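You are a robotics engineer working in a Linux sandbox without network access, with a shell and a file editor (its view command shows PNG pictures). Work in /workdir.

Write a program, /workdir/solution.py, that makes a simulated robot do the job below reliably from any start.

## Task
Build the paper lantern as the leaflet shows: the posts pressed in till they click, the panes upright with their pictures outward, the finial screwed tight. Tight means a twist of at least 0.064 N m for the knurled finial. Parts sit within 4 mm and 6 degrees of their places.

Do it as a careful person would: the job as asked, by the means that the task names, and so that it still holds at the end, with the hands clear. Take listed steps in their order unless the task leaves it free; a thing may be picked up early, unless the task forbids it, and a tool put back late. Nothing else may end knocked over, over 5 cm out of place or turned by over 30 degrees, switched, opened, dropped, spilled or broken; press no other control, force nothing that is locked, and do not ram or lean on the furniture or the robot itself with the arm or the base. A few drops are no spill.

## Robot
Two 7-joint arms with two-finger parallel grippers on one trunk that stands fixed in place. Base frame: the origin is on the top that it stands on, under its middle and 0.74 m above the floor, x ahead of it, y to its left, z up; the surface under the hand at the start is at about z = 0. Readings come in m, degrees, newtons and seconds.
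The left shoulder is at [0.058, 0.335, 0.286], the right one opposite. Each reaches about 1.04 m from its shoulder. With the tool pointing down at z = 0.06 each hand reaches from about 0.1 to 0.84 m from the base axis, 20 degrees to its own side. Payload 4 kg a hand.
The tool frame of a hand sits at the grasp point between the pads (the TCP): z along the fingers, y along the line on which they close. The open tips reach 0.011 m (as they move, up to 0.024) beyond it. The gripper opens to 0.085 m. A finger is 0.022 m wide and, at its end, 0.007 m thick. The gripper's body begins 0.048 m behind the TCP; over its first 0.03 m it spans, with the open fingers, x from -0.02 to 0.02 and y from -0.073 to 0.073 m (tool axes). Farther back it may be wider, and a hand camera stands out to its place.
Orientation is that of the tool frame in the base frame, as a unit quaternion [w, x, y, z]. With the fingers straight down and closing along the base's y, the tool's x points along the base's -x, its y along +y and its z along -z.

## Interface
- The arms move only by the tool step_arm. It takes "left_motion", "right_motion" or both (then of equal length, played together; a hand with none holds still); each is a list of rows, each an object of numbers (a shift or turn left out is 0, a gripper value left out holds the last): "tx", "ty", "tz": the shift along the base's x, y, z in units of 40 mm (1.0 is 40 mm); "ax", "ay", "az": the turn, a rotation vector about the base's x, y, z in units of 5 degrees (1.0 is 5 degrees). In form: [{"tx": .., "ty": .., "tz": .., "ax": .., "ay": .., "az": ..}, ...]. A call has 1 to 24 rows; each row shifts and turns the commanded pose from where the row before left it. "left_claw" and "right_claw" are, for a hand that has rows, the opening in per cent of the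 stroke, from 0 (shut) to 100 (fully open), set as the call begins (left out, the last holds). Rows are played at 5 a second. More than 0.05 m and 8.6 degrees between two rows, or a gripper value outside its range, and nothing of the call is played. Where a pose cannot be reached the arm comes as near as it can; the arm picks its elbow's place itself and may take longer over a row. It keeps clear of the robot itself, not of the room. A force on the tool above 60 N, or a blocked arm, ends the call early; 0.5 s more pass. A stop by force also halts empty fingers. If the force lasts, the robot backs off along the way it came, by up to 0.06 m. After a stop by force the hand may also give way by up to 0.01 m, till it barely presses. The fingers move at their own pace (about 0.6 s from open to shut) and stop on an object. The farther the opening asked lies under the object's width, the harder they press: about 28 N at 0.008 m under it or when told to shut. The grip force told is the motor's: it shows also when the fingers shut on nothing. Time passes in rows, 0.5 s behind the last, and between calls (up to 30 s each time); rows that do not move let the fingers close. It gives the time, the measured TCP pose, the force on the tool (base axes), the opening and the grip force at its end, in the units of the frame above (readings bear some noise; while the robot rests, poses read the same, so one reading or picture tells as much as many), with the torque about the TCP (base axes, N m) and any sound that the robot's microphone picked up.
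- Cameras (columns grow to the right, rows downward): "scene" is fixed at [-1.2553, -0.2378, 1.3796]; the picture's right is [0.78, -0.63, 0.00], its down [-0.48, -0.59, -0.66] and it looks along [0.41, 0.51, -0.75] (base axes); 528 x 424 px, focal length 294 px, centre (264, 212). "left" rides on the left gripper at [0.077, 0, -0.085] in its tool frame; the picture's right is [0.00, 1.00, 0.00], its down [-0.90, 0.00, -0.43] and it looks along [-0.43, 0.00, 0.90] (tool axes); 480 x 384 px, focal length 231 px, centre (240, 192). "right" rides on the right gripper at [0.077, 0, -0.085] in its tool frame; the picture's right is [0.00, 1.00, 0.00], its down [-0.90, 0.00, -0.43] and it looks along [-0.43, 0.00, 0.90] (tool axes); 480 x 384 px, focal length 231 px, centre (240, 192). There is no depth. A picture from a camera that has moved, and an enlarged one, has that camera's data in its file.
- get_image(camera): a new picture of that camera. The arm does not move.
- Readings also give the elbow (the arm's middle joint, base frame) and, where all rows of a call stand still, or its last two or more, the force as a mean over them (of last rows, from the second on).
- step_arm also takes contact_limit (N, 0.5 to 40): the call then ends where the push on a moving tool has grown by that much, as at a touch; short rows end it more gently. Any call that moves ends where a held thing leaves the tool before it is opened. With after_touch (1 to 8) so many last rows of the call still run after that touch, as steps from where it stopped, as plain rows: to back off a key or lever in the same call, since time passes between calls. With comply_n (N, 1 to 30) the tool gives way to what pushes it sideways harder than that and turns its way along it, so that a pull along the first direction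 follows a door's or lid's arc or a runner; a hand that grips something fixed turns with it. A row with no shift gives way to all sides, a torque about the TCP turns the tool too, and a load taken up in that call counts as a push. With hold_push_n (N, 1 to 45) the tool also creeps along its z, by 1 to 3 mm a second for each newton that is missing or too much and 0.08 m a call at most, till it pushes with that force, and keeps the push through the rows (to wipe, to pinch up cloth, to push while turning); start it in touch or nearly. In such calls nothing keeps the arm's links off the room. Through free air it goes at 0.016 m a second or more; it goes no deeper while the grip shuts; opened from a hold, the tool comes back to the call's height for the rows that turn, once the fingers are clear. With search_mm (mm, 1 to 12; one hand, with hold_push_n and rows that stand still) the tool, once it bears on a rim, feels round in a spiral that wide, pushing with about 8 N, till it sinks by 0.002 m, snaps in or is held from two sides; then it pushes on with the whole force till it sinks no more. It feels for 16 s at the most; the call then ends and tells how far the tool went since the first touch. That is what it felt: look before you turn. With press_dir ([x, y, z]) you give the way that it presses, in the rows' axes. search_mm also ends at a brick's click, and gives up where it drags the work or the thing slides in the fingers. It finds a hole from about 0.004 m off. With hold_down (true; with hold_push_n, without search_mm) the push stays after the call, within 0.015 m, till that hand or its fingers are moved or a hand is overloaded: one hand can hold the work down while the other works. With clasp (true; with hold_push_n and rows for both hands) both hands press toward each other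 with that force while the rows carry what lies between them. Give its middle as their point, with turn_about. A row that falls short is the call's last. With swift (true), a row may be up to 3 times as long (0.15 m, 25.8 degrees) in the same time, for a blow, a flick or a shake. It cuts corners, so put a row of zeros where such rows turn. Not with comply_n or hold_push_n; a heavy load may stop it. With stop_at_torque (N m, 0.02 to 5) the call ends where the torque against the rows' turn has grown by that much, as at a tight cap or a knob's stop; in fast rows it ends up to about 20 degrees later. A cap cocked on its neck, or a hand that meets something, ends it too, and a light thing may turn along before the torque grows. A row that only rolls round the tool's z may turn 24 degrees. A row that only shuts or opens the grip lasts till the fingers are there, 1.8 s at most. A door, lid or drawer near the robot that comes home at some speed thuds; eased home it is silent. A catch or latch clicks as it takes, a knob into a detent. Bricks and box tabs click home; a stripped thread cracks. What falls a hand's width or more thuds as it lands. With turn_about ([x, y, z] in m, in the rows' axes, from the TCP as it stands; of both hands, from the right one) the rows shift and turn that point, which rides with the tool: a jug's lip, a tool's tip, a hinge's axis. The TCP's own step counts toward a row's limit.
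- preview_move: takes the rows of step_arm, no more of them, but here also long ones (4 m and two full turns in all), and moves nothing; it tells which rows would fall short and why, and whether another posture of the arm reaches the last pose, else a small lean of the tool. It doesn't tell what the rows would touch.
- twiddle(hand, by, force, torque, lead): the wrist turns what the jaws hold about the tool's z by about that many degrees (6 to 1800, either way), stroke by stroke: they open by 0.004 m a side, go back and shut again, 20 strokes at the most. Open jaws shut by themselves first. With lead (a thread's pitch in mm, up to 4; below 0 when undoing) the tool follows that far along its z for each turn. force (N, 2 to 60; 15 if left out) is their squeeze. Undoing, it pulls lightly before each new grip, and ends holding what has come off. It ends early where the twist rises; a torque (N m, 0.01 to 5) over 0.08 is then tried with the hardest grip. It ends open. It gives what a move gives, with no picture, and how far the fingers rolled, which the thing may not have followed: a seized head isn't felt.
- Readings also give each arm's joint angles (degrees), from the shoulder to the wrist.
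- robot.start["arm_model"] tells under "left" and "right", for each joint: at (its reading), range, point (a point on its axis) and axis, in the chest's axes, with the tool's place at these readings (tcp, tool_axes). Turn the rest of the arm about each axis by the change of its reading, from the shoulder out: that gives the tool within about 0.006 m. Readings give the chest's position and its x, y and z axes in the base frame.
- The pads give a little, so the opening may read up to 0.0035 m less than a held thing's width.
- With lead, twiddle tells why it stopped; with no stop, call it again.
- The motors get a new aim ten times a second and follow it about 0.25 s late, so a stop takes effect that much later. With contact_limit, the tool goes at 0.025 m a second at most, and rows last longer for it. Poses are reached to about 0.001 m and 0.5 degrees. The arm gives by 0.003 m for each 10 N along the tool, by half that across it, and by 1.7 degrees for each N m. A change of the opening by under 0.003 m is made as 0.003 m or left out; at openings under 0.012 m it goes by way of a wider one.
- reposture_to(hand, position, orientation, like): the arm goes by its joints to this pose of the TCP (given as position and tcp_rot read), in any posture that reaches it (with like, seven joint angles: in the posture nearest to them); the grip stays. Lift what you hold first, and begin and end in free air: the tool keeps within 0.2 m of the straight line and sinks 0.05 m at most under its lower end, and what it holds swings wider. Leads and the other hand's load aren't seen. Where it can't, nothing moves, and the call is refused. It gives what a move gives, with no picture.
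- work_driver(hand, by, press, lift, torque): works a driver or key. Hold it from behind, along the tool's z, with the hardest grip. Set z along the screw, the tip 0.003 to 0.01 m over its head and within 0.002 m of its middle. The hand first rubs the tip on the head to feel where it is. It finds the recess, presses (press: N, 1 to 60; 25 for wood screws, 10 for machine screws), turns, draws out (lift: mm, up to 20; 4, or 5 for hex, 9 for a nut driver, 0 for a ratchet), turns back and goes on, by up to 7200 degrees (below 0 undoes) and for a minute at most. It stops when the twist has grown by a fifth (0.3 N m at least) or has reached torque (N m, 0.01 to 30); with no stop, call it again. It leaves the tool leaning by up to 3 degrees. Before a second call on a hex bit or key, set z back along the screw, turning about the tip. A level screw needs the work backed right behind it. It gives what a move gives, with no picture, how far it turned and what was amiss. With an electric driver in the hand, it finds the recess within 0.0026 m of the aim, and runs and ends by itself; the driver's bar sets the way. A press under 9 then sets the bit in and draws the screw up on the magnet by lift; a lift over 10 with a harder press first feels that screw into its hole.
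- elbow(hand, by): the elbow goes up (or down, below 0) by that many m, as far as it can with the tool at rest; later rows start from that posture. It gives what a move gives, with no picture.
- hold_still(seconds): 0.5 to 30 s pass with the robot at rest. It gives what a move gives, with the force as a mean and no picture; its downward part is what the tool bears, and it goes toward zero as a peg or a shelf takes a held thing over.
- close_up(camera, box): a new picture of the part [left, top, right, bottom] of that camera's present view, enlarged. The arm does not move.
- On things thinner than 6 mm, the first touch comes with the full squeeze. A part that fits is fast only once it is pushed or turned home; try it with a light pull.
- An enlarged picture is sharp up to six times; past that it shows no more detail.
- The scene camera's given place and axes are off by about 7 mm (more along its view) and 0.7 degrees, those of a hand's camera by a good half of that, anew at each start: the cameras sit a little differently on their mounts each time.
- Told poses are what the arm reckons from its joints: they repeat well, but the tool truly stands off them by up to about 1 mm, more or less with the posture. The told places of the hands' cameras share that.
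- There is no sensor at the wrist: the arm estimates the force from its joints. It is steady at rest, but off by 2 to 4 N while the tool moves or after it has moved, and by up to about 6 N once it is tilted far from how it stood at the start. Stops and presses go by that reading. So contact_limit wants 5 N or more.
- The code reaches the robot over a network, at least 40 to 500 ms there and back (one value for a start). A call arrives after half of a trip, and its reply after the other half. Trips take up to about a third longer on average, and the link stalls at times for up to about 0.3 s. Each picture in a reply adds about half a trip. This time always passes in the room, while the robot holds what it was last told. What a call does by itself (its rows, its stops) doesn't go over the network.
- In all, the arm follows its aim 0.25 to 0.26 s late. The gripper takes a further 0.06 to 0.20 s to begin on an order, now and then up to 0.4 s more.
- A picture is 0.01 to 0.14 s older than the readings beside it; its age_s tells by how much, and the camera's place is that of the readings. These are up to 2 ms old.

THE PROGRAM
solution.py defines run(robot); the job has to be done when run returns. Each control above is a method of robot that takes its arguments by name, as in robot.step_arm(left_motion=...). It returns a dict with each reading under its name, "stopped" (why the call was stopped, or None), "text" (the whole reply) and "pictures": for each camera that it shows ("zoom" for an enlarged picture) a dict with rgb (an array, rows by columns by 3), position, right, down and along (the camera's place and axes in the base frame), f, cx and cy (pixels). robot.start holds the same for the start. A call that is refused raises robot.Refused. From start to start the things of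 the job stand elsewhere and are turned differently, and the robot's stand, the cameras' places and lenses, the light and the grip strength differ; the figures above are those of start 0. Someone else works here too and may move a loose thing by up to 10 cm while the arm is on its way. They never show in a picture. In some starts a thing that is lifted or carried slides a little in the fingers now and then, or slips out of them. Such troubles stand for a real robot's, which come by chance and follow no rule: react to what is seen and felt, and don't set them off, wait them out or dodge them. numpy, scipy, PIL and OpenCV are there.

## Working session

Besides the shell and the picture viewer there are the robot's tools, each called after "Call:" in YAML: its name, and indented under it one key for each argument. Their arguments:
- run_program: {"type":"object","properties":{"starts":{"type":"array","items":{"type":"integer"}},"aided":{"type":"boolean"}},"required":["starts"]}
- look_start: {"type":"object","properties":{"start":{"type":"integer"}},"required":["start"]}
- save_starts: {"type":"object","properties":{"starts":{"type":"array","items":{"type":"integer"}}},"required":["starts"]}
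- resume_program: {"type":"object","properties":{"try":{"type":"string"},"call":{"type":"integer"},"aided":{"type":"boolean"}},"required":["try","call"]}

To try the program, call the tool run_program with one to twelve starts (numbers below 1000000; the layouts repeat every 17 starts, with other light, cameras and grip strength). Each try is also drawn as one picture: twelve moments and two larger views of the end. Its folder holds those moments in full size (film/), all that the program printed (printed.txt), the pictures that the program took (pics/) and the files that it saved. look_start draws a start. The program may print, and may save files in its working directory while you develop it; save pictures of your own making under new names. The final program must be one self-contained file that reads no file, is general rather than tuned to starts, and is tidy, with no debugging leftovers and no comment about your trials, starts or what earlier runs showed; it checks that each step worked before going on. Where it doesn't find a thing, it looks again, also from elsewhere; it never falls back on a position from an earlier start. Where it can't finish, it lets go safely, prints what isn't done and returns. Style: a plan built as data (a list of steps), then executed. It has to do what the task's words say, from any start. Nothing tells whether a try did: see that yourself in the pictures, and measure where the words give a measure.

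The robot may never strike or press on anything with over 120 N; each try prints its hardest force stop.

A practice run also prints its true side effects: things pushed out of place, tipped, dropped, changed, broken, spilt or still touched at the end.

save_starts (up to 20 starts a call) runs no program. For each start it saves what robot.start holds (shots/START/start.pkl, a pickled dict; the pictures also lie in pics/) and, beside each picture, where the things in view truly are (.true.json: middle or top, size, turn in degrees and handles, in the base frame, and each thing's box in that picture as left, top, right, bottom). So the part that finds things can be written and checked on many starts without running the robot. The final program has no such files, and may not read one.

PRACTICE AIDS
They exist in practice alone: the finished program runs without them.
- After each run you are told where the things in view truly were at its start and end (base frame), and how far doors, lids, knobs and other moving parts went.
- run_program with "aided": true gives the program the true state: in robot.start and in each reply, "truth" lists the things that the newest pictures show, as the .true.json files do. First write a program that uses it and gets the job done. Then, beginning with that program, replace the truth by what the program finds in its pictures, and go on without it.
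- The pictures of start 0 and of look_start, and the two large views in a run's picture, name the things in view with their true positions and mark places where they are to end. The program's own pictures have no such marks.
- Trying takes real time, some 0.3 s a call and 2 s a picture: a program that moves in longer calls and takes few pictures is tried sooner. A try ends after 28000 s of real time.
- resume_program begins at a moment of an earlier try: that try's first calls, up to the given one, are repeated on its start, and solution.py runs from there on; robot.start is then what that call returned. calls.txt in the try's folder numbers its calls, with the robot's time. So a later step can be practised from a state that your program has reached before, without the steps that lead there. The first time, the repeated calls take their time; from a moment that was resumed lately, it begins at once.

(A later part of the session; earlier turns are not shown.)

```bash
cd /workdir && sed -n 1,430p src/50_job.py
```

```text
# ---------------------------------------------------------------- the job

HOVER = 0.07
RELEASE = 0.014
PANE_ENTRY = 107 * MM
SEAT_TOLERANCE = (3 * MM, 4.5)
TIGHT = 0.1


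class Job(Workplace):
    """Takes the parts and fits them to the lantern."""

    def __init__(self, robot):
        super().__init__(robot)
        self.used = collections.Counter()

    # ------------------------------------------------------------ taking a part

    def unease(self, hand, pose):
        """The price of a tool pose for the arm; infinite where it cannot be reached."""
        tilt = angle_between(pose[:3, 2], -UP)
        if tilt > 92 or (strain := max(hand.strain(pose), hand.strain(raised(pose, 0.1)))) > 0.92:
            return math.inf
        reach, _, roll, _ = hand.posture(pose)
        slant = (tilt / 90 + (tilt / 60) ** 2) * (1 + max(0.34 - reach, 0.0) / 0.04)
        return strain + slant + ((reach - 0.43) / 0.3) ** 2 + (roll / 400) ** 2

    def crowding(self, poses, openings, obstacles):
        """The price of tool poses for their nearness to obstacles; infinite where they touch."""
        least = math.inf
        for pose, opening in itertools.product(poses, openings):
            anywhere, body = clearance(pose, opening, obstacles)
            if anywhere < 0:
                return math.inf
            least = min(least, body)
        return max(0.0, 1.0 - least / 0.015)

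    def bystanders(self, hand, part):
        """All that a hand has to keep off while it works with a part."""
        return self.known(part) + self.rig.stand + [self.terrain, self.rig.other(hand).parked]

    def taking_price(self, hand, part, grasp):
        pose, others = grasp.on(part), self.bystanders(hand, part)
        coming = [pose @ shift(z=-back) for back in (0, 0.03, HOVER)]
        giver = part.holder.body() if part.holder else []
        snug = grasp.width + 5 * MM
        return max(self.crowding(coming, (snug, grasp.open_width), others + [part] + giver),
                   self.crowding([raised(pose, 0.04), raised(pose, 0.1)], [snug], others))

    def putting_price(self, hand, part, grasp, place):
        poses = [raised(place @ grasp.pose, height) for height in (0, 0.03, 0.07, 0.12)]
        others = self.bystanders(hand, part) + [fixed(part.name, part.solids, place)]
        return self.crowding(poses, (grasp.width + 5 * MM, grasp.width + RELEASE), others)

    def grasp_plans(self, part, grasps, places):
        """Hands, grasps and places for taking a part and putting it there, the easiest first.

        The costly checks for room are made only for the plans that get to the head of the queue.
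        """
        queue, serial = [], itertools.count()

        def offer(price, *plan):
            if price < math.inf:
                heapq.heappush(queue, (price, next(serial), plan))

        for hand, grasp in itertools.product(self.free_hands(), grasps):
            skew = 0.0 if part.holder else 6 * (part.world @ grasp.pose)[2, 1] ** 2
            offer(grasp.price + self.unease(hand, grasp.on(part)) + skew, hand, grasp, None, False)
        while queue:
            price, _, (hand, grasp, place, checked) = heapq.heappop(queue)
            if checked:
                yield hand, grasp, place
            elif place is not None:
                price += self.putting_price(hand, part, grasp, place)
                offer(price, hand, grasp, place, True)
            else:
                price += self.taking_price(hand, part, grasp)
                for place in places if price < math.inf else ():
                    effort = self.unease(hand, place @ grasp.pose) + gap(part.world, place)[1] / 900
                    offer(price + effort, hand, grasp, place, False)

    def hover_over(self, part, grasps, places):
        """Brings a hand over a part by the easiest plan that its arm can see through."""
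        tries = collections.Counter()
        for hand, grasp, place in self.grasp_plans(part, grasps, places):
            kind = hand, grasp.pose[:3, :3].tobytes()
            tries[kind] += 1
            if tries[kind] > 3:
                continue
            if len(tries) > 10:
                break
            taking, putting = grasp.on(part), place @ grasp.pose
            onward = [taking]
            # The way on can only be tried out while the other arm is not in it.
            if not part.holder:
                self.park(self.rig.other(hand))
                lifted, over = raised(taking, 0.08), raised(putting, 0.08)
                onward += [lifted, *hand.detours(lifted, over)[0], over, putting, over]
            if self.travel(hand, taking @ shift(z=-HOVER), grasp.open_width, onward):
                return hand, grasp, place
        raise NoGrasp(f"no hand can take the {part.name} where it is")

    def refind(self, part):
        """Looks for a part again: first on the lantern or in the rack that it belongs to."""
        if part.holder:
            raise Trouble(f"the {part.name} is not seen where the other hand holds it")
        if part.carrier is self.base:
            self.find_lantern()
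            if self.seen_in_place(part, self.close_views(part)):
                return
        for parts, rack, slots in self.racks():
            if part in parts:
                self.read_rack(parts, rack, slots)
                if part.carrier is rack:
                    return
        part.forget()
        self.locate(part)

    def recheck(self, hand, part):
        """How far the hand's camera finds a part from where it was thought to be."""
        expected = part.pose
        view = hand.look(part.extent, 1.15 + 0.015 / part.radius)
        if self.refine(part, [view], self.looseness(part), 10 * MM) < GOOD_FIT:
            part.pose = expected
            return math.inf
        return gap(expected, part.pose)[0]

    def approach(self, part, grasps, places):
        """Brings the open fingers around a part; gives the hand, the grasp and the place."""
        if part.pose is None:
            self.refind(part)
        for _ in range(5):
            hand, grasp, place = self.hover_over(part, grasps, places())
            miss = self.recheck(hand, part)
            if miss < 8 * MM:
                goal = grasp.on(part)
                hand.move(goal @ shift(z=-0.045), step=0.02)
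                if hand.feel(goal, step=5 * MM, force=9.0):
                    miss = math.inf
                else:
                    hand.home_in(goal, [0, 0, 0.01], 0.8 * MM)
                    miss = self.recheck(hand, part)
                if miss < 5 * MM:
                    return hand, grasp, place
                hand.move(goal @ shift(z=-HOVER), step=0.02)
            if miss == math.inf:
                self.refind(part)
        raise Trouble(f"the fingers do not get around the {part.name}")

    def take(self, part, grasps, places):
        """Takes a part from where it rests, or from the other hand.

        Gives the place, of those that are alike, that suits the grasp.
        """
        hand, grasp, place = self.approach(part, grasps, places)
        if grasp.plunge:
            hand.feel(hand.aim @ shift(z=grasp.plunge), step=2 * MM, force=5.0)
        hand.set_opening(grasp.clasp)
        if not hand.holds(grasp):
            self.back_off(hand, grasp)
            if not part.holder:
                part.forget()
            raise Trouble(f"the fingers missed the {part.name}")
        giver, passing = part.holder, part.grasp
        part.pose, part.carrier, hand.held = inverse(grasp.pose), hand, part
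        part.grasp, part.askew, part.presumed = grasp, False, False
        if giver:
            giver.held = None
            self.back_off(giver, passing)
            self.park(giver)
        else:
            self.draw_out(hand)
        return place

    def back_off(self, hand, grasp):
        hand.set_opening(grasp.open_width)
        hand.move(hand.aim @ shift(z=-HOVER), step=0.02)

    def draw_out(self, hand):
        """Slowly lifts the held part clear of all things; one that leans is set straight."""
        part = hand.held
        pose, dots = hand.aim @ part.pose, part.solids[0].dots(0.012)
        if pose[2, 2] > 0.99:
            pose = moved(pose, spin=np.degrees(np.cross(pose[:3, 2], UP)))
        lift, others = 0.03, self.known(hand)
        while lift < 0.13 and room(apply(raised(pose, lift), dots), others).min() < 5 * MM:
            lift += 0.01
        way = [raised(pose, height) @ part.grasp.pose for height in (4 * MM, lift)]
        if hand.can_follow(way + [raised(way[-1], 0.05)]):
            hand.move(*way, step=0.01)
        else:
            self.rise(hand, lift, 0.01)

    # ------------------------------------------------------------ getting a better hold

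    def awkwardness(self, hand, part, tool, opening):
        """The price of a tool pose at a part on the table, for the arm and for want of room."""
        price, others = self.unease(hand, tool), self.bystanders(hand, part)
        if price < math.inf:
            price += self.crowding([raised(tool, 4 * MM)], [opening], others)
        return price

    def standing_places(self, part):
        return [shift(*spot) @ turn(z=angle) for spot in self.free_spots(part) for angle in ROUND]

    def other_places(self, part):
        return [spot for spot in self.standing_places(part) if gap(spot, part.world)[0] > 0.06]

    def lying_places(self, part):
        """Poses for a part on the free table from which a slanted hand takes it most easily."""
        rest = part.resting(90)
        tools = [rest @ grasp.pose for grasp in part.grasps]
        tools = [tool for tool in tools if angle_between(tool[:3, 2], -np.array([1, 0, 1])) < 5]

        def price(spot):
            return max(min(self.awkwardness(hand, part, shift(*roll) @ spot @ tool, STROKE)
                           for hand in self.rig.hands for tool in tools)
                       for roll in itertools.product((-0.015, 0.015), repeat=2))

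        spots = sorted(self.other_places(part), key=price)
        sides = [[spot for spot in spots if spot[1, 3] * side > 0][:4] for side in (1, -1)]
        return [spot @ rest for spot in itertools.chain(*sides) if price(spot) < math.inf]

    def set_down(self, hand, place):
        self.must_travel(hand, raised(place, 0.04) @ inverse(hand.held.pose))
        self.lower(hand, raised(place, -1.5 * MM), force=10.0)
        self.let_go(hand, place, None)

    def put_away(self, hand):
        """Sets the held part down on a free spot of the table."""
        part = hand.held
        rolls = range(0, 180, max(part.period, 90))
        rests = [part.resting(tilt) @ turn(z=roll) for tilt in (0, 90, -90) for roll in rolls]
        places = [spot @ rest for spot in self.standing_places(part) for rest in rests]

        def price(place):
            return self.awkwardness(hand, part, place @ inverse(part.pose), hand.opening)

        if min(map(price, places), default=math.inf) == math.inf:
            raise Trouble(f"there is no free spot for the {part.name}")
        self.set_down(hand, min(places, key=price))

    def put_straight_down(self, hand):
        hand.resync()
        hand.feel(raised(hand.aim, -hand.held.extent[:, 2].min()), step=5 * MM)
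        self.let_go(hand, hand.held.world, None)

    def move_aside(self, part, grasps, places):
        """Takes a part to one of some places on the table, and finds it there."""
        place = self.take(part, grasps, places)
        self.set_down(part.holder, place)
        if not self.inspect(part):
            self.locate(part)

    def stand_aside(self, part):
        self.move_aside(part, part.grasps, lambda: self.standing_places(part))

    def lay_aside(self, part):
        self.move_aside(part, part.grasps, lambda: self.lying_places(part))

    def fish_out(self, part):
        """Takes a part out of a tight corner, by any hold, and puts it down in the open."""
        def places():
            return [spot @ part.laid_down() for spot in self.other_places(part)]

        self.move_aside(part, part.rough_grasps(), places)

    def leave_for_last(self, post):
        """Swaps a post that has fallen by the rack for one in it; those are what hems it in."""
        standing = self.load(self.post_rack)
        gaps = [thing.distance(post.extent).min() for thing in (self.post_rack, self.base)]
        if not standing or gaps[0] > gaps[1]:
            raise NoGrasp("no post in the rack is in the way")
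        last = standing[-1]
        post.pose, post.carrier, last.pose, last.carrier = last.pose, last.carrier, post.pose, None
        post.askew, last.askew = False, post.askew

    def slides(self, part):
        """Level shifts that meet no obstacle and give a lying part more room, the best first."""
        things = self.known(part) + self.rig.stand
        others = things + [self.terrain]
        dots = apply(raised(part.world, 2 * MM), part.solids[0].dots(0.01))
        least = min(room(dots, others).min(), 0.0) - 2.5 * MM

        def price(offset):
            flat = (dots + offset) * [1, 1, 0]
            low = min(thing.distance(flat + 0.01 * UP).min() for thing in things)
            high = room(np.array([(part.middle + offset) * [1, 1, 0] + 0.1 * UP]), others)[0]
            cramp = max(0.03 - low, 0) / 0.015 + max(0.1 - high, 0) / 0.02
            return cramp + np.linalg.norm(offset) / 0.1

        found = []
        for angle in range(0, 360, 15):
            for length in np.arange(1, 16) * 0.01:
                offset = apply(turn(z=angle), [length, 0, 0])
                if room(dots + offset, others).min() < least or (part.middle + offset)[0] < 0.12:
                    break
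                if price(offset) < price(0 * offset) - 0.3:
                    found.append((price(offset), offset))
        return [offset for _, offset in sorted(found, key=lambda pair: pair[0])]

    def pressing_poses(self, part):
        """Hands and tool poses for pressing on a lying part with shut fingers, the best first."""
        sky, dots, found = part.middle + UP, gripper_dots(0)[0], []
        asides = np.array([(0, 0, 0), (0, 0, 1), (0, 0, -1), (0, 1, 0), (0, -1, 0)])
        asides = asides * 0.6 * (part.corners.max(0) - part.centre)
        rays = apply(part.world, part.centre + asides) - sky
        for aside, depth, ray in zip(asides, part.entry(sky, rays), rays):
            if depth == math.inf:
                continue
            for heading, lean, side in itertools.product(ROUND, (0, 20, 40), (-20, 0, 20)):
                attitude = pointing_down(heading, -lean) @ turn(x=side)
                tips = apply(attitude, dots)
                lowest = tips[tips[:, 2] < tips[:, 2].min() + MM].mean(axis=0)
                tool = shift(*sky + depth * ray - lowest) @ attitude
                found += [(self.unease(hand, tool) + np.linalg.norm(aside) / 0.04, hand, tool)
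                          for hand in self.rig.hands]
        for price, hand, tool in sorted(found, key=lambda entry: entry[0]):
            poses, others = [raised(tool, MM), raised(tool, 0.05)], self.bystanders(hand, part)
            if price < math.inf and self.crowding(poses, [0.0], others) < 1:
                yield hand, tool

    def drag_plans(self, part):
        """Hands, tool poses and shifts for sliding a lying part into the open."""
        starts = list(itertools.islice(self.pressing_poses(part), 40))
        drop = part.extent[:, 2].min() * UP
        for offset, (hand, tool) in itertools.product(self.slides(part)[:30], starts):
            way = [moved(tool, share * (offset - drop)) for share in (0.25, 0.5, 0.75, 1)]
            others = self.bystanders(hand, part)
            if (self.unease(hand, way[-1]) < math.inf
                    and all(clearance(pose, 0.0, others)[1] > 0 for pose in way)):
                yield hand, tool, offset

    def drag_clear(self, part):
        """Slides a part that lies too close to other things, under the shut fingers."""
        for hand, tool, offset in itertools.islice(self.drag_plans(part), 0, 40, 5):
            self.park(self.rig.other(hand))
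            if self.travel(hand, raised(tool, 0.05), 0.0, [tool, moved(tool, offset)]):
                hand.move(raised(tool, 0.012), step=0.02)
                hand.feel(raised(tool, -5 * MM), step=2 * MM, force=5.0)
                hand.press(7)
                hand.press(7, hand.rows([moved(hand.aim, offset)], 4 * MM))
                hand.move(raised(hand.aim, 0.06), step=0.015)
                part.pose = moved(part.pose, offset)
                self.locate(part)
                return
        raise NoGrasp(f"the {part.name} cannot be slid clear")

    def present(self, hand):
        """Holds a part between the arms: its top toward the other hand, or else its picture."""
        part, taker = hand.held, self.rig.other(hand)
        others, sight = self.bystanders(hand, part), unit(np.array([0.0, taker.side, 0.7]))
        wanted = [grasp.pose for grasp in part.steep_grasps if not grasp.price]
        points = np.array(list(itertools.product((0.3, 0.42), (-0.1, 0.0, 0.1), (0.22, 0.28))))
        attitudes = [turn(z=taker.side * heading) @ turn(y=180 - tilt) @ turn(z=roll)
                     for heading in (45, 90) for tilt in (0, 45, 70, 90) for roll in ROUND]

        def price(tool):
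            place, effort = tool @ part.pose, self.unease(hand, tool)
            if effort < math.inf and part.doubtful:
                return effort + 20 * max(0.0, 0.6 + place[:3, 0] @ sight)
            return effort + min(self.unease(taker, place @ pose) for pose in wanted)

        self.park(taker)
        tools = [shift(*point - apply(attitude @ part.pose, part.centre)) @ attitude
                 for point in points[room(points, others) > part.radius] for attitude in attitudes]
        for tool in sorted(tools, key=price)[:20]:
            back = tool @ shift(z=-HOVER)
            roomy = self.crowding([raised(tool, -0.02), back], [STROKE], others) < 1
            if roomy and self.travel(hand, tool, onward=[back]):
                return
        raise Trouble(f"the {part.name} cannot be held out")

    def hold_out(self, part):
        """Holds a part out for the other hand, and measures it there."""
        hand = part.holder
        for _ in range(4):
            self.present(hand)
            views = [hand.look(part.extent, 1.3)] + self.watch(hand, part.extent, [(0, hand.side)])
            self.park(self.rig.other(hand))
            trial = functools.partial(self.refine, part, views, (3, 3, 3, 4, 4, 4), 12 * MM)
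            if best_outcome([part, *views], slid(part.pose), trial) < GOOD_FIT:
                raise Trouble(f"the {part.name} is not seen clearly in the fingers")
            if not part.doubtful:
                return
            self.read_picture(part, views)
            hold = inverse(part.pose)
            part.grasp = min(part.passing, key=lambda grasp: np.dot(gap(grasp.pose, hold), (1, MM)))
            if part.ready:
                return
        raise Trouble(f"the picture on the {part.name} cannot be made out")

    def hand_round(self, part):
        """Takes a part by any hold that serves, so that the other hand can take a better one."""
        self.take(part, part.passing, lambda: [raised(part.world, 0.1)])
        self.hold_out(part)

    # ------------------------------------------------------------ lining it up

    def framework(self):
        """The base and the posts that stand in it."""
        return [self.base] + [post for post in self.posts if post.carrier is self.base]

    def anchor(self):
        """The frame that the next part is fitted to, and the things that show where it is."""
        if self.roof.carrier is self.base:
            return self.roof, [self.roof]
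        return self.base, self.framework()

    def find_lantern(self):
        """Finds the lantern after it has been moved."""
        before = self.base.pose
        self.locate(self.base)
        alike = [self.base.pose @ turn(z=angle) for angle in SQUARE]
        self.base.pose = min(alike, key=lambda pose: gap(before, pose)[1])

    def watch(self, hand, points, directions):
        """The other hand's view of some points, best in one of some directions."""
        observer = self.rig.other(hand)

        def worth(vantage):
            seen, heading, pose = vantage
            facing = max(math.cos(math.radians(heading - azimuth(way))) for way in directions)
            return seen + 0.6 * facing + 0.3 * (gap(observer.pose, pose)[0] < 0.02)

        vantages = self.vantages(observer, points, (0.38, 0.46), (-30, -15), [hand.held])
        for _, _, pose in sorted(vantages, key=worth, reverse=True)[:5]:
            if gap(observer.pose, pose)[0] < 0.02 or self.travel(observer, pose, STROKE):
                return [observer.look(points, 1.2)]
        return []
```

```bash
cd /workdir && sed -n 430,860p src/50_job.py
```

```text
        return []

    def surroundings(self, part, place):
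        """The points that a picture of a part over its place should hold."""
        seat = apply(self.base.world @ place, part.corners)
        level = max(seat[:, 2].min(), min(seat[:, 2].max(), part.extent[:, 2].min() - 0.015))
        halves = np.abs(part.corners[:, :2]).max(0) / MM + 22
        rim = apply(self.base.world @ place, block(*halves, 1).corners)
        return np.vstack([part.extent, rim * [1, 1, 0] + level * UP])

    def measure(self, hand, views):
        """Fits the held part and the lantern to the views, of which the first is the hand's own.

        The part may have slid up or down in the fingers, so the fit starts from several heights.
        That one counts which explains most edges with the least slide and shift of the cameras.
        """
        part, (anchor, marks) = hand.held, self.anchor()
        taken, pivot = inverse(part.grasp.pose), shift(*anchor.middle)
        rough = Unknown(self.base, (2, 2, 0, 0, 0, 0.7), pivot)
        fit(views[:1], marks, [rough], self.known(), 8 * MM)

        def trial():
            slide = gap(part.pose, taken)[0]
            cameras = [Unknown(view, (1, 1, 1, 0.1, 0.1, 0.1), roam=2) for view in views[1:]]
            unknowns = [Unknown(self.base, (2, 2, 0.5, 0.1, 0.1, 0.7), pivot, roam=0), *cameras,
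                        Unknown(part, (3, 0.5, 3, 0.4, 3, 0.5), np.eye(4), roam=1.3)]
            support = fit(views, [part, *marks], unknowns, self.known(), 12 * MM)
            lantern = [support[mark] for mark in marks]
            cost = 2 * slide + 0.007 * sum(camera.value @ camera.value for camera in cameras)
            return support[part] + 1.5 * np.mean(lantern) - cost, min(support[part], max(lantern))

        starts = [inverse(hand.pose) @ raised(hand.pose @ taken, slide * MM)
                  for slide in (0, -8, 8, -16, -24)]
        return best_outcome([part, self.base, *views], starts, trial)[1]

    def line_up(self, hand, place, entry):
        """Brings the held part over its place, which it enters at a height, and measures both."""
        part = hand.held

        def above(height):
            return raised(self.base.world @ place, height) @ inverse(part.pose)

        top = max(thing.extent[:, 2].max() for thing in [self.base, *self.load(self.base)])
        high = max(top - place[2, 3], entry) + 0.035
        for _ in range(4):
            self.must_travel(hand, above(high))
            anchor, marks = self.anchor()
            view = hand.look(np.vstack([anchor.extent, part.extent]))
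            unknown = Unknown(self.base, (3, 3, 0, 0, 0, 1.5))
            if max(fit([view], marks, [unknown], self.known(), 10 * MM).values()) > GOOD_FIT:
                break
            unknown.set(np.zeros(6))
            self.find_lantern()
        for _ in range(3):
            if hand.feel(above(entry + 0.015), step=5 * MM, force=8.0):
                hand.move(raised(hand.aim, 0.012), step=5 * MM)
            hand.play([STILL])
            points, across = self.surroundings(part, place), hand.pose[:3, 1]
            views = [hand.look(points)] + self.watch(hand, points, [across, -across])
            if self.measure(hand, views) < GOOD_FIT:
                raise Trouble(f"the {part.name} and its place are not seen clearly")
            distance, angle = gap(hand.pose, above(entry + 0.015))
            if distance < 5 * MM and angle < 3:
                return

    def steer(self, hand, goal, tolerance):
        """Moves the held part's foot exactly to a pose."""
        hand.resync()
        tool = goal @ inverse(hand.held.pose)
        hand.move(tool, step=5 * MM)
        hand.home_in(tool, hand.held.pose[:3, 3], tolerance)

    def lower(self, hand, *goals, step=3 * MM, force=6.0):
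        """Leads the held part through poses until it touches something."""
        tools = [goal @ inverse(hand.held.pose) for goal in goals]
        return hand.feel(*tools, step=step, force=force)

    def height_over(self, part, seat):
        return part.world[2, 3] - seat[2, 3]

    # ------------------------------------------------------------ seating it

    def seat_post(self, hand, seat):
        part, self.rig.clicked = hand.held, False
        self.steer(hand, raised(seat, 14.5 * MM), 0.5 * MM)
        self.lower(hand, raised(seat, -1 * MM))
        for force, options in ((8, {}), (12, {"search_mm": 3})):
            if not self.rig.clicked and self.height_over(part, seat) > 8 * MM:
                hand.press(force, **options)
        if not self.rig.clicked:
            if self.height_over(part, seat) > 7 * MM:
                raise Trouble("the post does not find its socket")
            hand.press(20, [STILL] * 8)

    def push_home(self, post):
        """Presses on a post's top with the shut fingers, for more force than a grip can pass on."""
        top = apply(post.world, [0, 0, post.corners[:, 2].max()])
        hand = self.hands_by_distance(top)[0]
        goal = moved(plumb(hand.pose), top + tip_reach(0.0) * UP - hand.pose[:3, 3])
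        self.must_travel(hand, raised(goal, 0.04))
        hand.move(raised(goal, 0.015), step=0.02, opening=0.0)
        hand.feel(raised(goal, -2 * MM))
        for force in (30, 38, 45):
            if not self.rig.clicked:
                hand.press(force, [STILL] * 8)
        hand.move(raised(goal, 0.05), step=0.02)

    def seat_plainly(self, hand, seat, entry):
        """Sets a part down into or onto its seat."""
        part = hand.held
        self.steer(hand, raised(seat, entry + 3 * MM), 0.6 * MM)
        self.lower(hand, raised(seat, -2 * MM), step=2 * MM, force=5.0)
        if self.height_over(part, seat) > 0.5 * entry:
            hand.press(6)
        if self.height_over(part, seat) > 0.6 * entry:
            raise Trouble(f"the {part.name} rests on the rim of its seat")

    def seat_pane(self, hand, seat):
        """Dips one corner of the pane into its groove, leans it in there, and lowers the rest.

        Where a corner lands on a post, it begins again a little to either side.
        """
        part = hand.held
        corner = shift(y=part.corners[:, 1].max())
        slant = corner @ turn(x=-4) @ inverse(corner)
        for aside in (0.0, -1.5, 1.5):
            aim = seat @ shift(y=aside * MM)
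            start, *way = [aim @ shift(y=y * MM, z=z * MM) @ slant
                           for y, z in ((-2.2, 110), (-2.2, 101.5), (0.8, 101.5), (0.6, 95))]
            self.steer(hand, start, 0.5 * MM)
            if not self.lower(hand, *way, raised(aim, 85 * MM), step=2 * MM, force=7.0):
                self.lower(hand, raised(aim, -2 * MM), step=5 * MM, force=8.0)
            if self.height_over(part, seat) < 90 * MM:
                break
        if 2 * MM < self.height_over(part, seat) < 90 * MM:
            hand.press(8, [STILL] * 10)
        if self.height_over(part, seat) > 0.025:
            raise Trouble(f"the {part.name} sticks in the grooves")

    def seat_finial(self, hand, seat):
        """Feels the top of the stud with the finial's rim, then finds where it sinks below that."""
        def height(x, y):
            goal = moved(seat, (turn(z=azimuth(hand.pose[:3, 1])) @ [y, x, 0, 0])[:3] * MM)
            if self.height_over(hand.held, goal) < 5 * MM:
                hand.move(raised(hand.aim, 4 * MM), step=2 * MM)
            self.steer(hand, raised(goal, 7 * MM), 0.4 * MM)
            self.lower(hand, raised(goal, -4 * MM), step=2 * MM, force=5.0)
            hand.press(6, [STILL] * 6)
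            return hand.pose[2, 3]

        stud, spots = height(0, 7), ((0, 0), (2, 0), (-2, 0), (0, 2), (0, -2))
        if not any(height(*spot) < stud - 1.5 * MM for spot in spots):
            raise Trouble("the finial does not go onto its stud")

    def let_go(self, hand, seat, carrier):
        """Leaves the held part on the lantern or the table and draws the fingers clear of it."""
        part, hand.held = hand.held, None
        part.pose, part.carrier = seat, None
        part.attach(carrier)
        hand.set_opening(part.grasp.width + RELEASE)
        hand.resync()
        lowest = apply(hand.pose, gripper_dots(round(hand.opening / MM))[0])[:, 2].min()
        hand.move(raised(hand.aim, max(part.extent[:, 2].max() + 0.03 - lowest, 0.05)), step=0.015)

    def close_views(self, part):
        hand, along = self.nearest_hand(part.middle), part.world[:3, 0] * isinstance(part, Pane)
        return self.tour(hand, [part], (0.3, 0.3), (-25, -10), along=along)

    def seen_in_place(self, part, views):
        """Fits a part on the lantern to the views; tells whether they show it."""
        marks = [mark for mark in self.framework() if mark is not part]
        unknowns = [Unknown(self.base, (1.5, 1.5, 0.5, 0.1, 0.1, 0.7))]
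        unknowns += [Unknown(view, (1, 1, 1, 0.1, 0.1, 0.1)) for view in views[1:]]
        unknowns += [Unknown(part, (1.5, 1.5, 2, 1.5, 1.5, 0 if part.round else 2))]
        if views and fit(views, [part, *marks], unknowns, self.known(), 8 * MM)[part] > GOOD_FIT:
            if not isinstance(part, Pane):
                return True
            if self.shows_top(part, views):
                self.read_picture(part, views)
                return True
        for unknown in unknowns:
            unknown.set(np.zeros(6))
        return False

    def confirm(self, part, place):
        """Checks by eye that a part sits in its place; in doubt from two more sides."""
        def sits(views):
            part.pose = place
            if not self.seen_in_place(part, views):
                return None
            distance, angle = gap(part.pose, place)
            return distance < SEAT_TOLERANCE[0] and angle < SEAT_TOLERANCE[1]

        points = np.vstack([part.extent, self.surroundings(part, place)])
        hands = self.hands_by_distance(part.middle)
        if not part.presumed and sits([hand.look(points, 1.25) for hand in hands]):
            return
        verdict = sits(self.close_views(part))
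        if verdict is None:
            self.find_lantern()
            verdict = sits(self.close_views(part))
        if verdict is None:
            part.forget()
            raise Trouble(f"the {part.name} is not seen in its place")
        if not verdict:
            part.attach(None)
            raise Trouble(f"the {part.name} does not sit right")

    def transfer(self, part, places, entry, seat):
        """Takes a part to one of some places on the lantern, seats it there and lets go of it."""
        def targets():
            return [] if part.doubtful else [self.base.world @ place for place in places]

        def price(target):
            return (self.unease(part.holder, target @ inverse(part.pose))
                    + self.putting_price(part.holder, part, part.grasp, target)
                    + gap(target, part.world)[1] / 200)

        target = min(targets(), key=price) if part.ready else None
        if target is None or price(target) == math.inf:
            target = self.take(part, part.grasps, targets)
        hand, place = part.holder, inverse(self.base.world) @ target
        self.line_up(hand, place, entry)
        seat(hand, self.base.world @ place)
        self.let_go(hand, self.base.world @ place, self.base)

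    def regroove(self, pane):
        """Stands a pane in any free grooves, either way round, to take it anew from there."""
        free = [place for place in PANE_PLACES.values()
                if all(gap(place, part.pose)[0] > 0.02 for part in self.load(self.base))]
        free += [place @ turn(z=180) for place in free]
        self.transfer(pane, free, PANE_ENTRY, self.seat_pane)
        pane.attach(None)

    def means_for(self, part):
        """The ways to bring a part into a better position to be taken, the simplest first."""
        last_resorts = sorted([self.fish_out, self.drag_clear], key=lambda a: self.used[a, part])
        if part.round:
            return [self.stand_aside, self.lay_aside, *last_resorts]
        if isinstance(part, Post):
            means, if_loose = [self.hand_round], [self.leave_for_last, *last_resorts]
        elif isinstance(part, Pane):
            means, if_loose = [self.regroove, self.hand_round], [self.drag_clear]
        else:
            means, if_loose = [self.stand_aside], [self.drag_clear]
        return means + if_loose if part.carrier is None else means

    def improve(self, part):
        """Makes a part easier to take, by the first means that serves."""
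        for action in self.means_for(part):
            with contextlib.suppress(NoGrasp):
                self.used[action, part] += 1
                action(part)
                return
        if part.holder:
            self.put_away(part.holder)
        else:
            part.forget()
        raise Trouble(f"no hand gets at the {part.name}")

    def install(self, part, place, entry, seat):
        """Brings a part to its place; by way of another one if no grasp suits both ends."""
        if part.lost_near(self.base.world @ place):
            # It is looked for by turns right in its place and all around.
            part.presumed = not part.presumed
            if part.presumed:
                part.pose, part.carrier = place, self.base
                return
        angles = [0] if isinstance(part, Pane) else range(0, 360, max(part.period, 30))
        places = [place @ turn(z=angle) for angle in angles]
        if part.holder and not part.ready:
            self.hold_out(part)
        for _ in range(5):
            with contextlib.suppress(NoGrasp):
                self.transfer(part, places, entry, seat)
                return
            self.improve(part)
        raise Trouble(f"no hand can bring the {part.name} to its place")

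    def put_in_place(self, part, place, entry, seat=None):
        if part.carrier is not self.base:
            seat = seat or functools.partial(self.seat_plainly, entry=entry)
            self.install(part, place, entry, seat)
        self.confirm(part, place)

    # ------------------------------------------------------------ the steps

    def read_posts(self):
        self.read_rack(*self.racks()[0])

    def read_panes(self):
        self.read_rack(*self.racks()[1])

    def stand_finial_up(self):
        if self.finial.holder:
            self.put_away(self.finial.holder)
        if self.finial.pose is None or not self.inspect(self.finial):
            self.locate(self.finial)
        for _ in range(5):
            if not self.finial.upright:
                self.improve(self.finial)
        if not self.finial.upright:
            raise Trouble("the finial does not stay standing")

    def fit_post(self, index):
        """Seats a post and presses it till it clicks; the click may come as the fingers let go."""
        post = self.posts[index]
        if post.carrier is not self.base:
            self.install(post, SOCKETS[index], 12 * MM, self.seat_post)
        if not self.rig.clicked:
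            self.confirm(post, SOCKETS[index] @ shift(z=1 * MM))
            self.push_home(post)
        if not self.rig.clicked:
            raise Trouble("the post has not clicked")
        post.pose, self.rig.clicked = SOCKETS[index], False

    def fit_tea_light(self):
        self.put_in_place(self.tea_light, TEA_LIGHT_PLACE, 6 * MM)

    def fit_pane(self, picture, side):
        self.put_in_place(self.panes[picture], PANE_PLACES[side], PANE_ENTRY, self.seat_pane)

    def fit_roof(self):
        self.put_in_place(self.roof, ROOF_PLACE, 8 * MM)
        # From above, the lantern is now to be told by its roof.
        self.base.solids.append(placed(self.roof.solids[0], self.roof.pose))
        self.base.paint = self.roof.paint

    def fit_finial(self):
        self.put_in_place(self.finial, self.roof.pose @ FINIAL_LOOSE, 3 * MM, self.seat_finial)

    def tighten_finial(self):
        finial = self.finial
        if finial.carrier is not self.base:
            self.fit_finial()
        hand, _, _ = self.approach(finial, finial.steep_grasps, lambda: [finial.world])
        stops = []
        while len(stops) < 12 and stops[-2:] != [True, True]:
            reply = self.rig.call("twiddle", hand=hand.name, by=60 if any(stops[-1:]) else 360,
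                                  lead=1.0, force=15, torque=TIGHT)
            stops.append("torque asked" in str(reply["stopped"]))
        hand.resync()
        hand.move(raised(hand.aim, 0.06), step=0.015)
        self.confirm(finial, self.roof.pose @ FINIAL_HOME)
        if stops[-2:] != [True, True]:
            raise Trouble("the finial does not get tight")

    def stand_clear(self):
        for hand in self.rig.hands:
            self.park(hand)

    def recover(self):
        """After trouble: forgets a part that has slipped out, and lifts the hands into free air."""
        for hand in self.rig.hands:
            hand.resync()
            if hand.held and not hand.holds(hand.held.grasp):
                hand.held.forget()
                hand.held = None
            other = self.rig.other(hand)
            if other.held and gap(hand.pose, other.pose)[0] < 0.2:
                hand.move(hand.aim @ shift(z=-HOVER), step=0.015)
            lowest = hand.held.extent[:, 2].min() if hand.held else hand.pose[2, 3] - 0.025
            if lowest < 0.16:
                self.rise(hand, 0.16 - lowest)

    def give_up(self):
        """Sets down what the hands hold and takes them away."""
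        with contextlib.suppress(Trouble):
            self.recover()
        means = self.put_away, self.put_straight_down
        for hand, action in itertools.product(self.rig.hands, means):
            with contextlib.suppress(Trouble):
                if hand.held:
                    action(hand)
        self.stand_clear()


PLAN = [
    ("finding the parts", Job.take_stock),
    ("calibrating the left camera", Job.calibrate, "left"),
    ("calibrating the right camera", Job.calibrate, "right"),
    ("finding the posts", Job.read_posts),
    ("standing the finial up", Job.stand_finial_up),
    *((f"pressing in post {index + 1}", Job.fit_post, index) for index in range(4)),
    ("setting in the tea light", Job.fit_tea_light),
    ("finding the panes", Job.read_panes),
    ("sliding in the house pane", Job.fit_pane, "house", "back"),
    ("sliding in the moon pane", Job.fit_pane, "moon", "left"),
    ("sliding in the tree pane", Job.fit_pane, "tree", "right"),
    ("sliding in the star pane", Job.fit_pane, "star", "front"),
    ("putting on the roof", Job.fit_roof),
    ("putting on the finial", Job.fit_finial),
    ("screwing the finial tight", Job.tighten_finial),
    ("standing clear", Job.stand_clear),
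]
ATTEMPTS, BUMPS = 10, 3


def carry_out(job, name, action, *arguments):
    """Tries a step until it works; tells whether it did."""
    for attempt in range(ATTEMPTS):
        try:
            if attempt:
                job.recover()
            action(job, *arguments)
            return True
        except Trouble as trouble:
            print(f"{name}: {trouble}")
            if job.rig.bumps >= BUMPS:
                break
    return False


def run(robot):
    job = Job(robot)
    for index, step in enumerate(PLAN):
        if not carry_out(job, *step):
            carry_out(job, "letting go", Job.give_up)
            print("Not done:", "; ".join(name for name, *_ in PLAN[index:]))
            return
    print("The lantern is built.")
```

```bash
cd /workdir && cat src/30_hand.py
```

```text
# ---------------------------------------------------------------- arms

class Hand(Frame):
    """One arm with its gripper and camera; its frame is the tool's."""

    def __init__(self, rig, name):
        super().__init__()
        self.rig, self.name = rig, name
        self.side = 1.0 if name == "left" else -1.0
        start = rig.reply
        model = start["arm_model"][name]
        chest = shift(*start["chest position"])
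        chest[:3, :3] = np.transpose(start["chest axes"])
        foot, self.shoulder, _, elbow, _, wrist, _ = apply(chest, model["point"])
        self.upper_arm = np.linalg.norm(elbow - self.shoulder)
        self.forearm = np.linalg.norm(wrist - elbow)
        self.length = np.linalg.norm(apply(chest, model["tcp"]) - wrist)
        self.swivel_sense = np.sign(model["axis"][0][2])
        self.roll_sense = np.sign(np.dot(model["axis"][6], model["tool_axes"][2]))
        self.column = fixed("column", [stack([(0, 48), (335, 48)], sides=16)], shift(*foot[:2]))
        self.parked = fixed("arm", [limb(self.shoulder, self.shoulder + 0.4 * UP, 0.05)])
        self.read_pose()
        self.resync()
        self.mount = inverse(self.pose) @ told_camera(start["pictures"][name])
        self.lens = Frame(np.eye(4))
        self.table_tint = self.held = None
        self.missed = []

    def reading(self, key):
        return self.rig.reply[f"{self.name}_{key}"]

    def read_pose(self):
        w, x, y, z = self.reading("tcp_rot")
        self.pose = shift(*self.reading("position"))
        self.pose[:3, :3] = Rotation.from_quat([x, y, z, w]).as_matrix()

    @property
    def opening(self):
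        return float(np.clip(self.reading("grip_width"), 0.0, STROKE))

    @property
    def camera(self):
        """The camera's pose in the tool frame, as calibrated."""
        return self.mount @ self.lens.pose

    def wrist(self, pose):
        return apply(pose, [0, 0, -self.length])

    def posture(self, pose):
        """Reach, wrist bend, last joint's angle and elbow for a tool pose, elbow up."""
        wrist = self.wrist(pose)
        reach = np.linalg.norm(wrist - self.shoulder)
        line = unit(wrist - self.shoulder)
        along = (self.upper_arm ** 2 - self.forearm ** 2 + reach ** 2) / (2 * reach)
        out = math.sqrt(max(self.upper_arm ** 2 - along ** 2, 1e-4))
        elbow = self.shoulder + along * line + out * unit(UP - line[2] * line)
        forearm = unit(wrist - elbow) @ pose[:3, :3]
        roll = -self.roll_sense * azimuth(forearm)
        return reach, angle_between(forearm, UP), roll, elbow

    def strain(self, pose):
        """0 for a comfortable tool pose; over 1 where the joints do not allow it.

        It grows each time that the arm falls short of a pose like this one.
        """
        reach, bend, roll, elbow = self.posture(pose)
        off_other_shoulder = np.linalg.norm(self.wrist(pose) - self.shoulder * [1, -1, 1])
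        strain = max(0.0, (0.32 - reach) / 0.064, (reach - 0.64) / 0.078, (bend - 90) / 24,
                     (35 - bend * self.crook(pose, elbow)) / 23, (abs(roll) - 115) / 55,
                     (0.24 - self.swing(pose)) / 0.1, (0.17 - off_other_shoulder) / 0.03)
        gaps = [gap(pose, goal) for goal in self.missed]
        return strain + 0.25 * sum(distance < 0.08 and angle < 10 for distance, angle in gaps)

    def crook(self, pose, elbow):
        """How much a wrist's bend counts: fully downward, partly sideways and not at all upward."""
        x, y, z = unit(self.wrist(pose) - elbow)
        down, aside = unit(np.array([[x * z, y * z, z * z - 1], [-y, x, 0]]) @ pose[:3, 2])
        return math.hypot(max(down, 0.0), 0.7 * aside)

    def swing(self, pose):
        """The wrist's distance from the shoulder's upright axis; less where it is behind it."""
        ahead, aside = (self.wrist(pose) - self.shoulder)[:2]
        return math.hypot(max(ahead, 0.0), aside)

    @property
    def flipped(self):
        """Whether the wrist has swung over to its other side."""
        return self.reading("joint angles")[5] < 0

    @property
    def twisted(self):
        """Whether the arm has wound itself far out of its upright plane."""
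        joints = self.reading("joint angles")
        return abs(joints[2]) > 60 or abs(joints[4]) > 100 or self.flipped

    def reposture(self, goal):
        """Goes by the joints to a pose, with the arm in its upright plane; tells whether it did."""
        _, bend, roll, elbow = self.posture(goal)
        wrist, upper_arm = self.wrist(goal), elbow - self.shoulder
        like = [self.swivel_sense * azimuth(wrist - self.shoulder), angle_between(upper_arm, UP),
                0.0, angle_between(upper_arm, wrist - elbow), 0.0, bend, roll]
        x, y, z, w = Rotation.from_matrix(goal[:3, :3]).as_quat().tolist()
        for _ in range(6):
            with contextlib.suppress(Trouble):
                self.rig.call("reposture_to", hand=self.name, position=goal[:3, 3].tolist(),
                              orientation=[w, x, y, z], like=[float(angle) for angle in like])
                self.resync()
                return True
        return False

    def untwist(self, goal):
        """Unwinds the arm on its way to a pose high in the air.

        That is easiest with the upper arm upright, where the shoulder turns under a still hand.
        """
        if self.reposture(goal):
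            return
        if gap(self.pose, goal)[0] < 0.03:
            elbow, wrist = self.shoulder + self.upper_arm * UP, self.wrist(goal)
            drawn_in = moved(goal, elbow + self.forearm * unit(wrist - elbow) - wrist)
            self.move(drawn_in)
            if self.reposture(drawn_in):
                self.move(goal)
                return
        raise Trouble(f"the {self.name} arm finds no way to unwind")

    def body(self):
        """The arm and the gripper where they are now."""
        elbow = np.array(self.reading("elbow"))
        wrist, flange = self.wrist(self.pose), apply(self.pose, [0, 0, -0.2])
        arm = [limb(self.shoulder, elbow, 0.05), limb(elbow, wrist, 0.048),
               limb(wrist, flange, 0.046)]
        return [fixed("arm", arm), fixed("gripper", gripper(self.opening), self.pose)]

    def resync(self):
        """Takes the measured pose as the commanded one, after the robot has changed that."""
        self.aim, self.samples = self.pose, 0

    def settle(self):
        """Refines the idea of the commanded pose from a reading in free air."""
        offset, spin = difference(self.aim, self.pose)
        if np.linalg.norm(offset) > 2.2 * MM or np.linalg.norm(spin) > 1.0:
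            self.samples = 0
        self.samples += 1
        gain = max(1.0 / self.samples, 0.2)
        self.aim = moved(self.aim, gain * offset, gain * spin)

    def route(self, goals):
        """Poses along straight legs; one turns the long way round if the last joint needs it."""
        start, roll, poses = self.aim, self.reading("joint angles")[6], []
        for goal in goals:
            offset, _ = difference(start, goal)
            yaw = wrap(azimuth(goal[:3, 1]) - azimuth(start[:3, 1]))
            _, rest = difference(start, moved(goal, spin=(0, 0, -yaw)))
            ways = []
            for swing in (yaw, yaw - math.copysign(360.0, yaw)):
                count = math.ceil(max(np.linalg.norm(offset) / 0.3, 1e-3,
                                      (abs(swing) + np.linalg.norm(rest)) / 45.0))
                leg = [moved(moved(start, offset * k / count, rest * k / count),
                             spin=(0, 0, swing * k / count)) for k in range(1, count + 1)]
                rolls = np.unwrap([roll] + [self.posture(p)[2] for p in [start] + leg], period=360)
                change = rolls[-1] - rolls[1]
                end = roll + change if self.flipped else rolls[-1]
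                excess = max(abs(end) - 178.0, 0.0) if abs(change) > 25 else 0.0
                ways.append((excess, abs(swing), end, leg))
            _, _, roll, leg = min(ways, key=lambda way: way[:2])
            poses += leg
            start = goal
        return poses

    def course(self, start, goals):
        """Closely spaced poses on the route from a start through the goals."""
        poses, dense = self.route([start] + goals)[len(self.route([start])) - 1:], [start]
        for a, b in zip(poses, poses[1:]):
            offset, spin = difference(a, b)
            count = math.ceil(max(np.linalg.norm(offset) / 0.03, np.linalg.norm(spin) / 15, 1))
            dense += [moved(a, offset * k / count, spin * k / count) for k in range(1, count + 1)]
        return dense

    def straightened(self, pose):
        """The tool pointing down: in its place, or nearer to the wrist where that is easier."""
        back = (self.wrist(pose) - pose[:3, 3]) * [1, 1, 0]
        poses = [moved(plumb(pose), share * back) for share in (0, 0.5, 1)]
        return min(poses, key=lambda choice: max(self.strain(choice), 0.5))

    def detours(self, start, goal):
        """Lists of poses to go by: none, farther out from the shoulder, or pointing down.

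        Those that strain the arm come last.
        """
        def strain(via):
            return round(max(0.7, *map(self.strain, self.course(start, via + [goal]))), 1)

        poses = self.course(start, [goal])
        halfway = poses[len(poses) // 2]
        outward = unit((halfway[:3, 3] - self.shoulder) * [1, 1, 0] + [0.03, 0, 0])
        near, far = moved(halfway, 0.1 * outward), moved(halfway, 0.2 * outward)
        first, last = self.straightened(start), self.straightened(goal)
        slanted = max(start[2, 2], goal[2, 2]) > -0.95
        upright = [[first, last], [first, plumb(near), last]] if slanted else []
        return sorted([[], [near], *upright, [far]], key=strain)

    def rows(self, poses, step=None):
        """Rows that lead from the commanded pose through the poses."""
        rows = []
        for start, end in zip([self.aim] + poses, poses):
            offset, spin = difference(start, end)
            count = 1
            if step:
                count = math.ceil(max(np.linalg.norm(offset) / step, 1e-3,
                                      np.linalg.norm(spin) / min(8.4, 600 * step)))
            values = [*(offset / 0.04 / count), *(spin / 5.0 / count)]
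            rows += [dict(zip(("tx", "ty", "tz", "ax", "ay", "az"), map(float, values)))] * count
        return rows

    def can_follow(self, goals):
        """Asks the robot whether the arm gets through the poses from where it is."""
        try:
            rows = self.rows(self.route(goals))
            text = self.rig.robot.preview_move(**{f"{self.name}_motion": rows})["text"]
        except self.rig.robot.Refused:
            return False
        return "fall short" not in text

    def play(self, rows, opening=None, **options):
        """Plays rows, in as many calls as they need, until one is stopped."""
        if opening is not None:
            options[f"{self.name}_claw"] = float(np.clip(100.0 * opening / STROKE, 0.0, 100.0))
        for first in range(0, len(rows), 24):
            options[f"{self.name}_motion"] = rows[first:first + 24]
            reply = self.rig.call("step_arm", **options)
            if reply["stopped"]:
                self.resync()
                break
        if self.held and not self.holds(self.held.grasp):
            self.resync()
            raise Trouble(f"the {self.held.name} has left the fingers")
        return reply

    def holds(self, grasp):
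        least = max(grasp.width - grasp.play, 1 * MM)
        return least < self.opening < grasp.width + 3 * MM and self.reading("grasp_force") > 2.5

    def move(self, *goals, step=LONG_STEP, opening=None):
        """Moves through free air."""
        self.follow(self.route(goals), step, opening)

    def follow(self, poses, step, opening):
        """Goes straight from pose to pose, and checks that the last one is reached."""
        for way in (poses, poses[-1:]):
            stopped = self.play(self.rows(way, step) + [STILL], opening)["stopped"]
            distance, angle = gap(poses[-1], self.pose)
            if not stopped and distance < 5 * MM and angle < 3:
                self.aim = poses[-1]
                self.settle()
                return
            self.resync()
            if stopped:
                self.rig.bumps += "left the tool" not in str(stopped)
                raise Trouble(f"the {self.name} hand was {stopped}")
            if distance > 0.03 or angle > 10:
                break
        self.fall_short(poses[-1])

    def sweep(self, way, opening=None):
        """Moves a long way in stages, and lifts the elbow whenever it sinks toward the table."""
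        poses = self.route(way)
        for first in range(0, len(poses), 2):
            self.follow(poses[first:first + 2], LONG_STEP, opening)
            height, top = self.reading("elbow")[2], self.posture(self.pose)[3][2]
            if height < min(0.52, top - 0.04) and not self.flipped:
                with contextlib.suppress(Trouble):
                    self.rig.call("elbow", hand=self.name, by=float(top - height))
                self.resync()

    def fall_short(self, goal):
        self.resync()
        self.missed.append(goal)
        raise Trouble(f"the {self.name} hand does not get to where it should")

    def home_in(self, goal, point, tolerance):
        """Corrects the tool's place until a point of the tool frame is where the goal puts it."""
        for _ in range(4):
            miss = apply(goal, point) - apply(self.pose, point)
            if np.linalg.norm(miss * [1, 1, 0.5]) < tolerance:
                break
            if np.linalg.norm(miss) > 0.01:
                self.fall_short(goal)
            self.play(self.rows([moved(self.aim, 0.8 * miss)]) + [STILL])
        self.aim, self.samples = goal, 0

    def feel(self, *goals, step=3 * MM, force=6.0):
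        """Moves slowly until the last goal or a touch; tells whether it touched."""
        touched = bool(self.play(self.rows(list(goals), step), contact_limit=force)["stopped"])
        if not touched:
            self.aim = goals[-1]
        return touched

    def press(self, force, rows=(STILL,) * 4, **options):
        """Pushes straight down with a force, in newtons, for as long as the rows last."""
        self.play(list(rows), hold_push_n=force, press_dir=[0.0, 0.0, -1.0], **options)
        self.resync()

    def set_opening(self, opening):
        self.play([STILL] * 4, opening)

    def look(self, points=None, margin=1.15):
        """A picture: the whole one, or the enlarged part that holds the points."""
        box = None if points is None else self.frame_box(points, margin)
        if box is None:
            picture = self.rig.robot.get_image(camera=self.name)["pictures"][self.name]
        else:
            picture = self.rig.robot.close_up(camera=self.name, box=box)["pictures"]["zoom"]
        self.pose = told_camera(picture) @ inverse(self.mount)
        view = View(picture, self.lens, self.rig.body(), self.table_tint)
        self.table_tint = view.table_tint
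        return view

    def frame_box(self, points, margin):
        """The part of the picture that holds the points; None where that is all of it."""
        whole = self.rig.robot.start["pictures"][self.name]
        size = np.array(whole["rgb"].shape[1::-1], float)
        local = apply(inverse(self.pose @ self.camera), points)
        flat = local[:, :2] / np.maximum(local[:, 2:], 0.02)
        pixels = flat * whole["f"] + [whole["cx"], whole["cy"]]
        low, high = np.clip(pixels.min(0), 0, size), np.clip(pixels.max(0), 0, size)
        width = 10 * math.ceil(max(margin * ((high - low) / size).max(), 1 / 6) * size[0] / 10)
        if width >= size[0]:
            return None
        extent = size * width / size[0]
        corner = np.round(np.clip((low + high - extent) / 2, 0, size - extent))
        return [round(v) for v in (*corner, *(corner + extent))]

    def viewpoint(self, target, distance, heading, lean):
        """The tool pose from which the camera sees the target in its middle."""
        axes = pointing_down(heading, lean)
        return shift(*(target - apply(axes @ self.camera, [0, 0, distance]))) @ axes


class Rig:
    """The robot with its latest readings."""

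    def __init__(self, robot):
        self.robot, self.reply = robot, robot.start
        self.hands = [Hand(self, "left"), Hand(self, "right")]
        self.stand = [make_mast()] + [hand.column for hand in self.hands]
        self.clicked, self.bumps = False, 0

    def call(self, tool, **arguments):
        try:
            self.reply = getattr(self.robot, tool)(**arguments)
        except self.robot.Refused as refusal:
            raise Trouble(f"{tool} was refused: {refusal}") from refusal
        for hand in self.hands:
            hand.read_pose()
        heard = " ".join(line for line in self.reply["text"].splitlines() if "heard" in line)
        self.clicked |= "snap" in heard or "click" in heard
        return self.reply

    def other(self, hand):
        return self.hands[hand is self.hands[0]]

    def body(self):
        return self.stand + [thing for hand in self.hands for thing in hand.body()]
```

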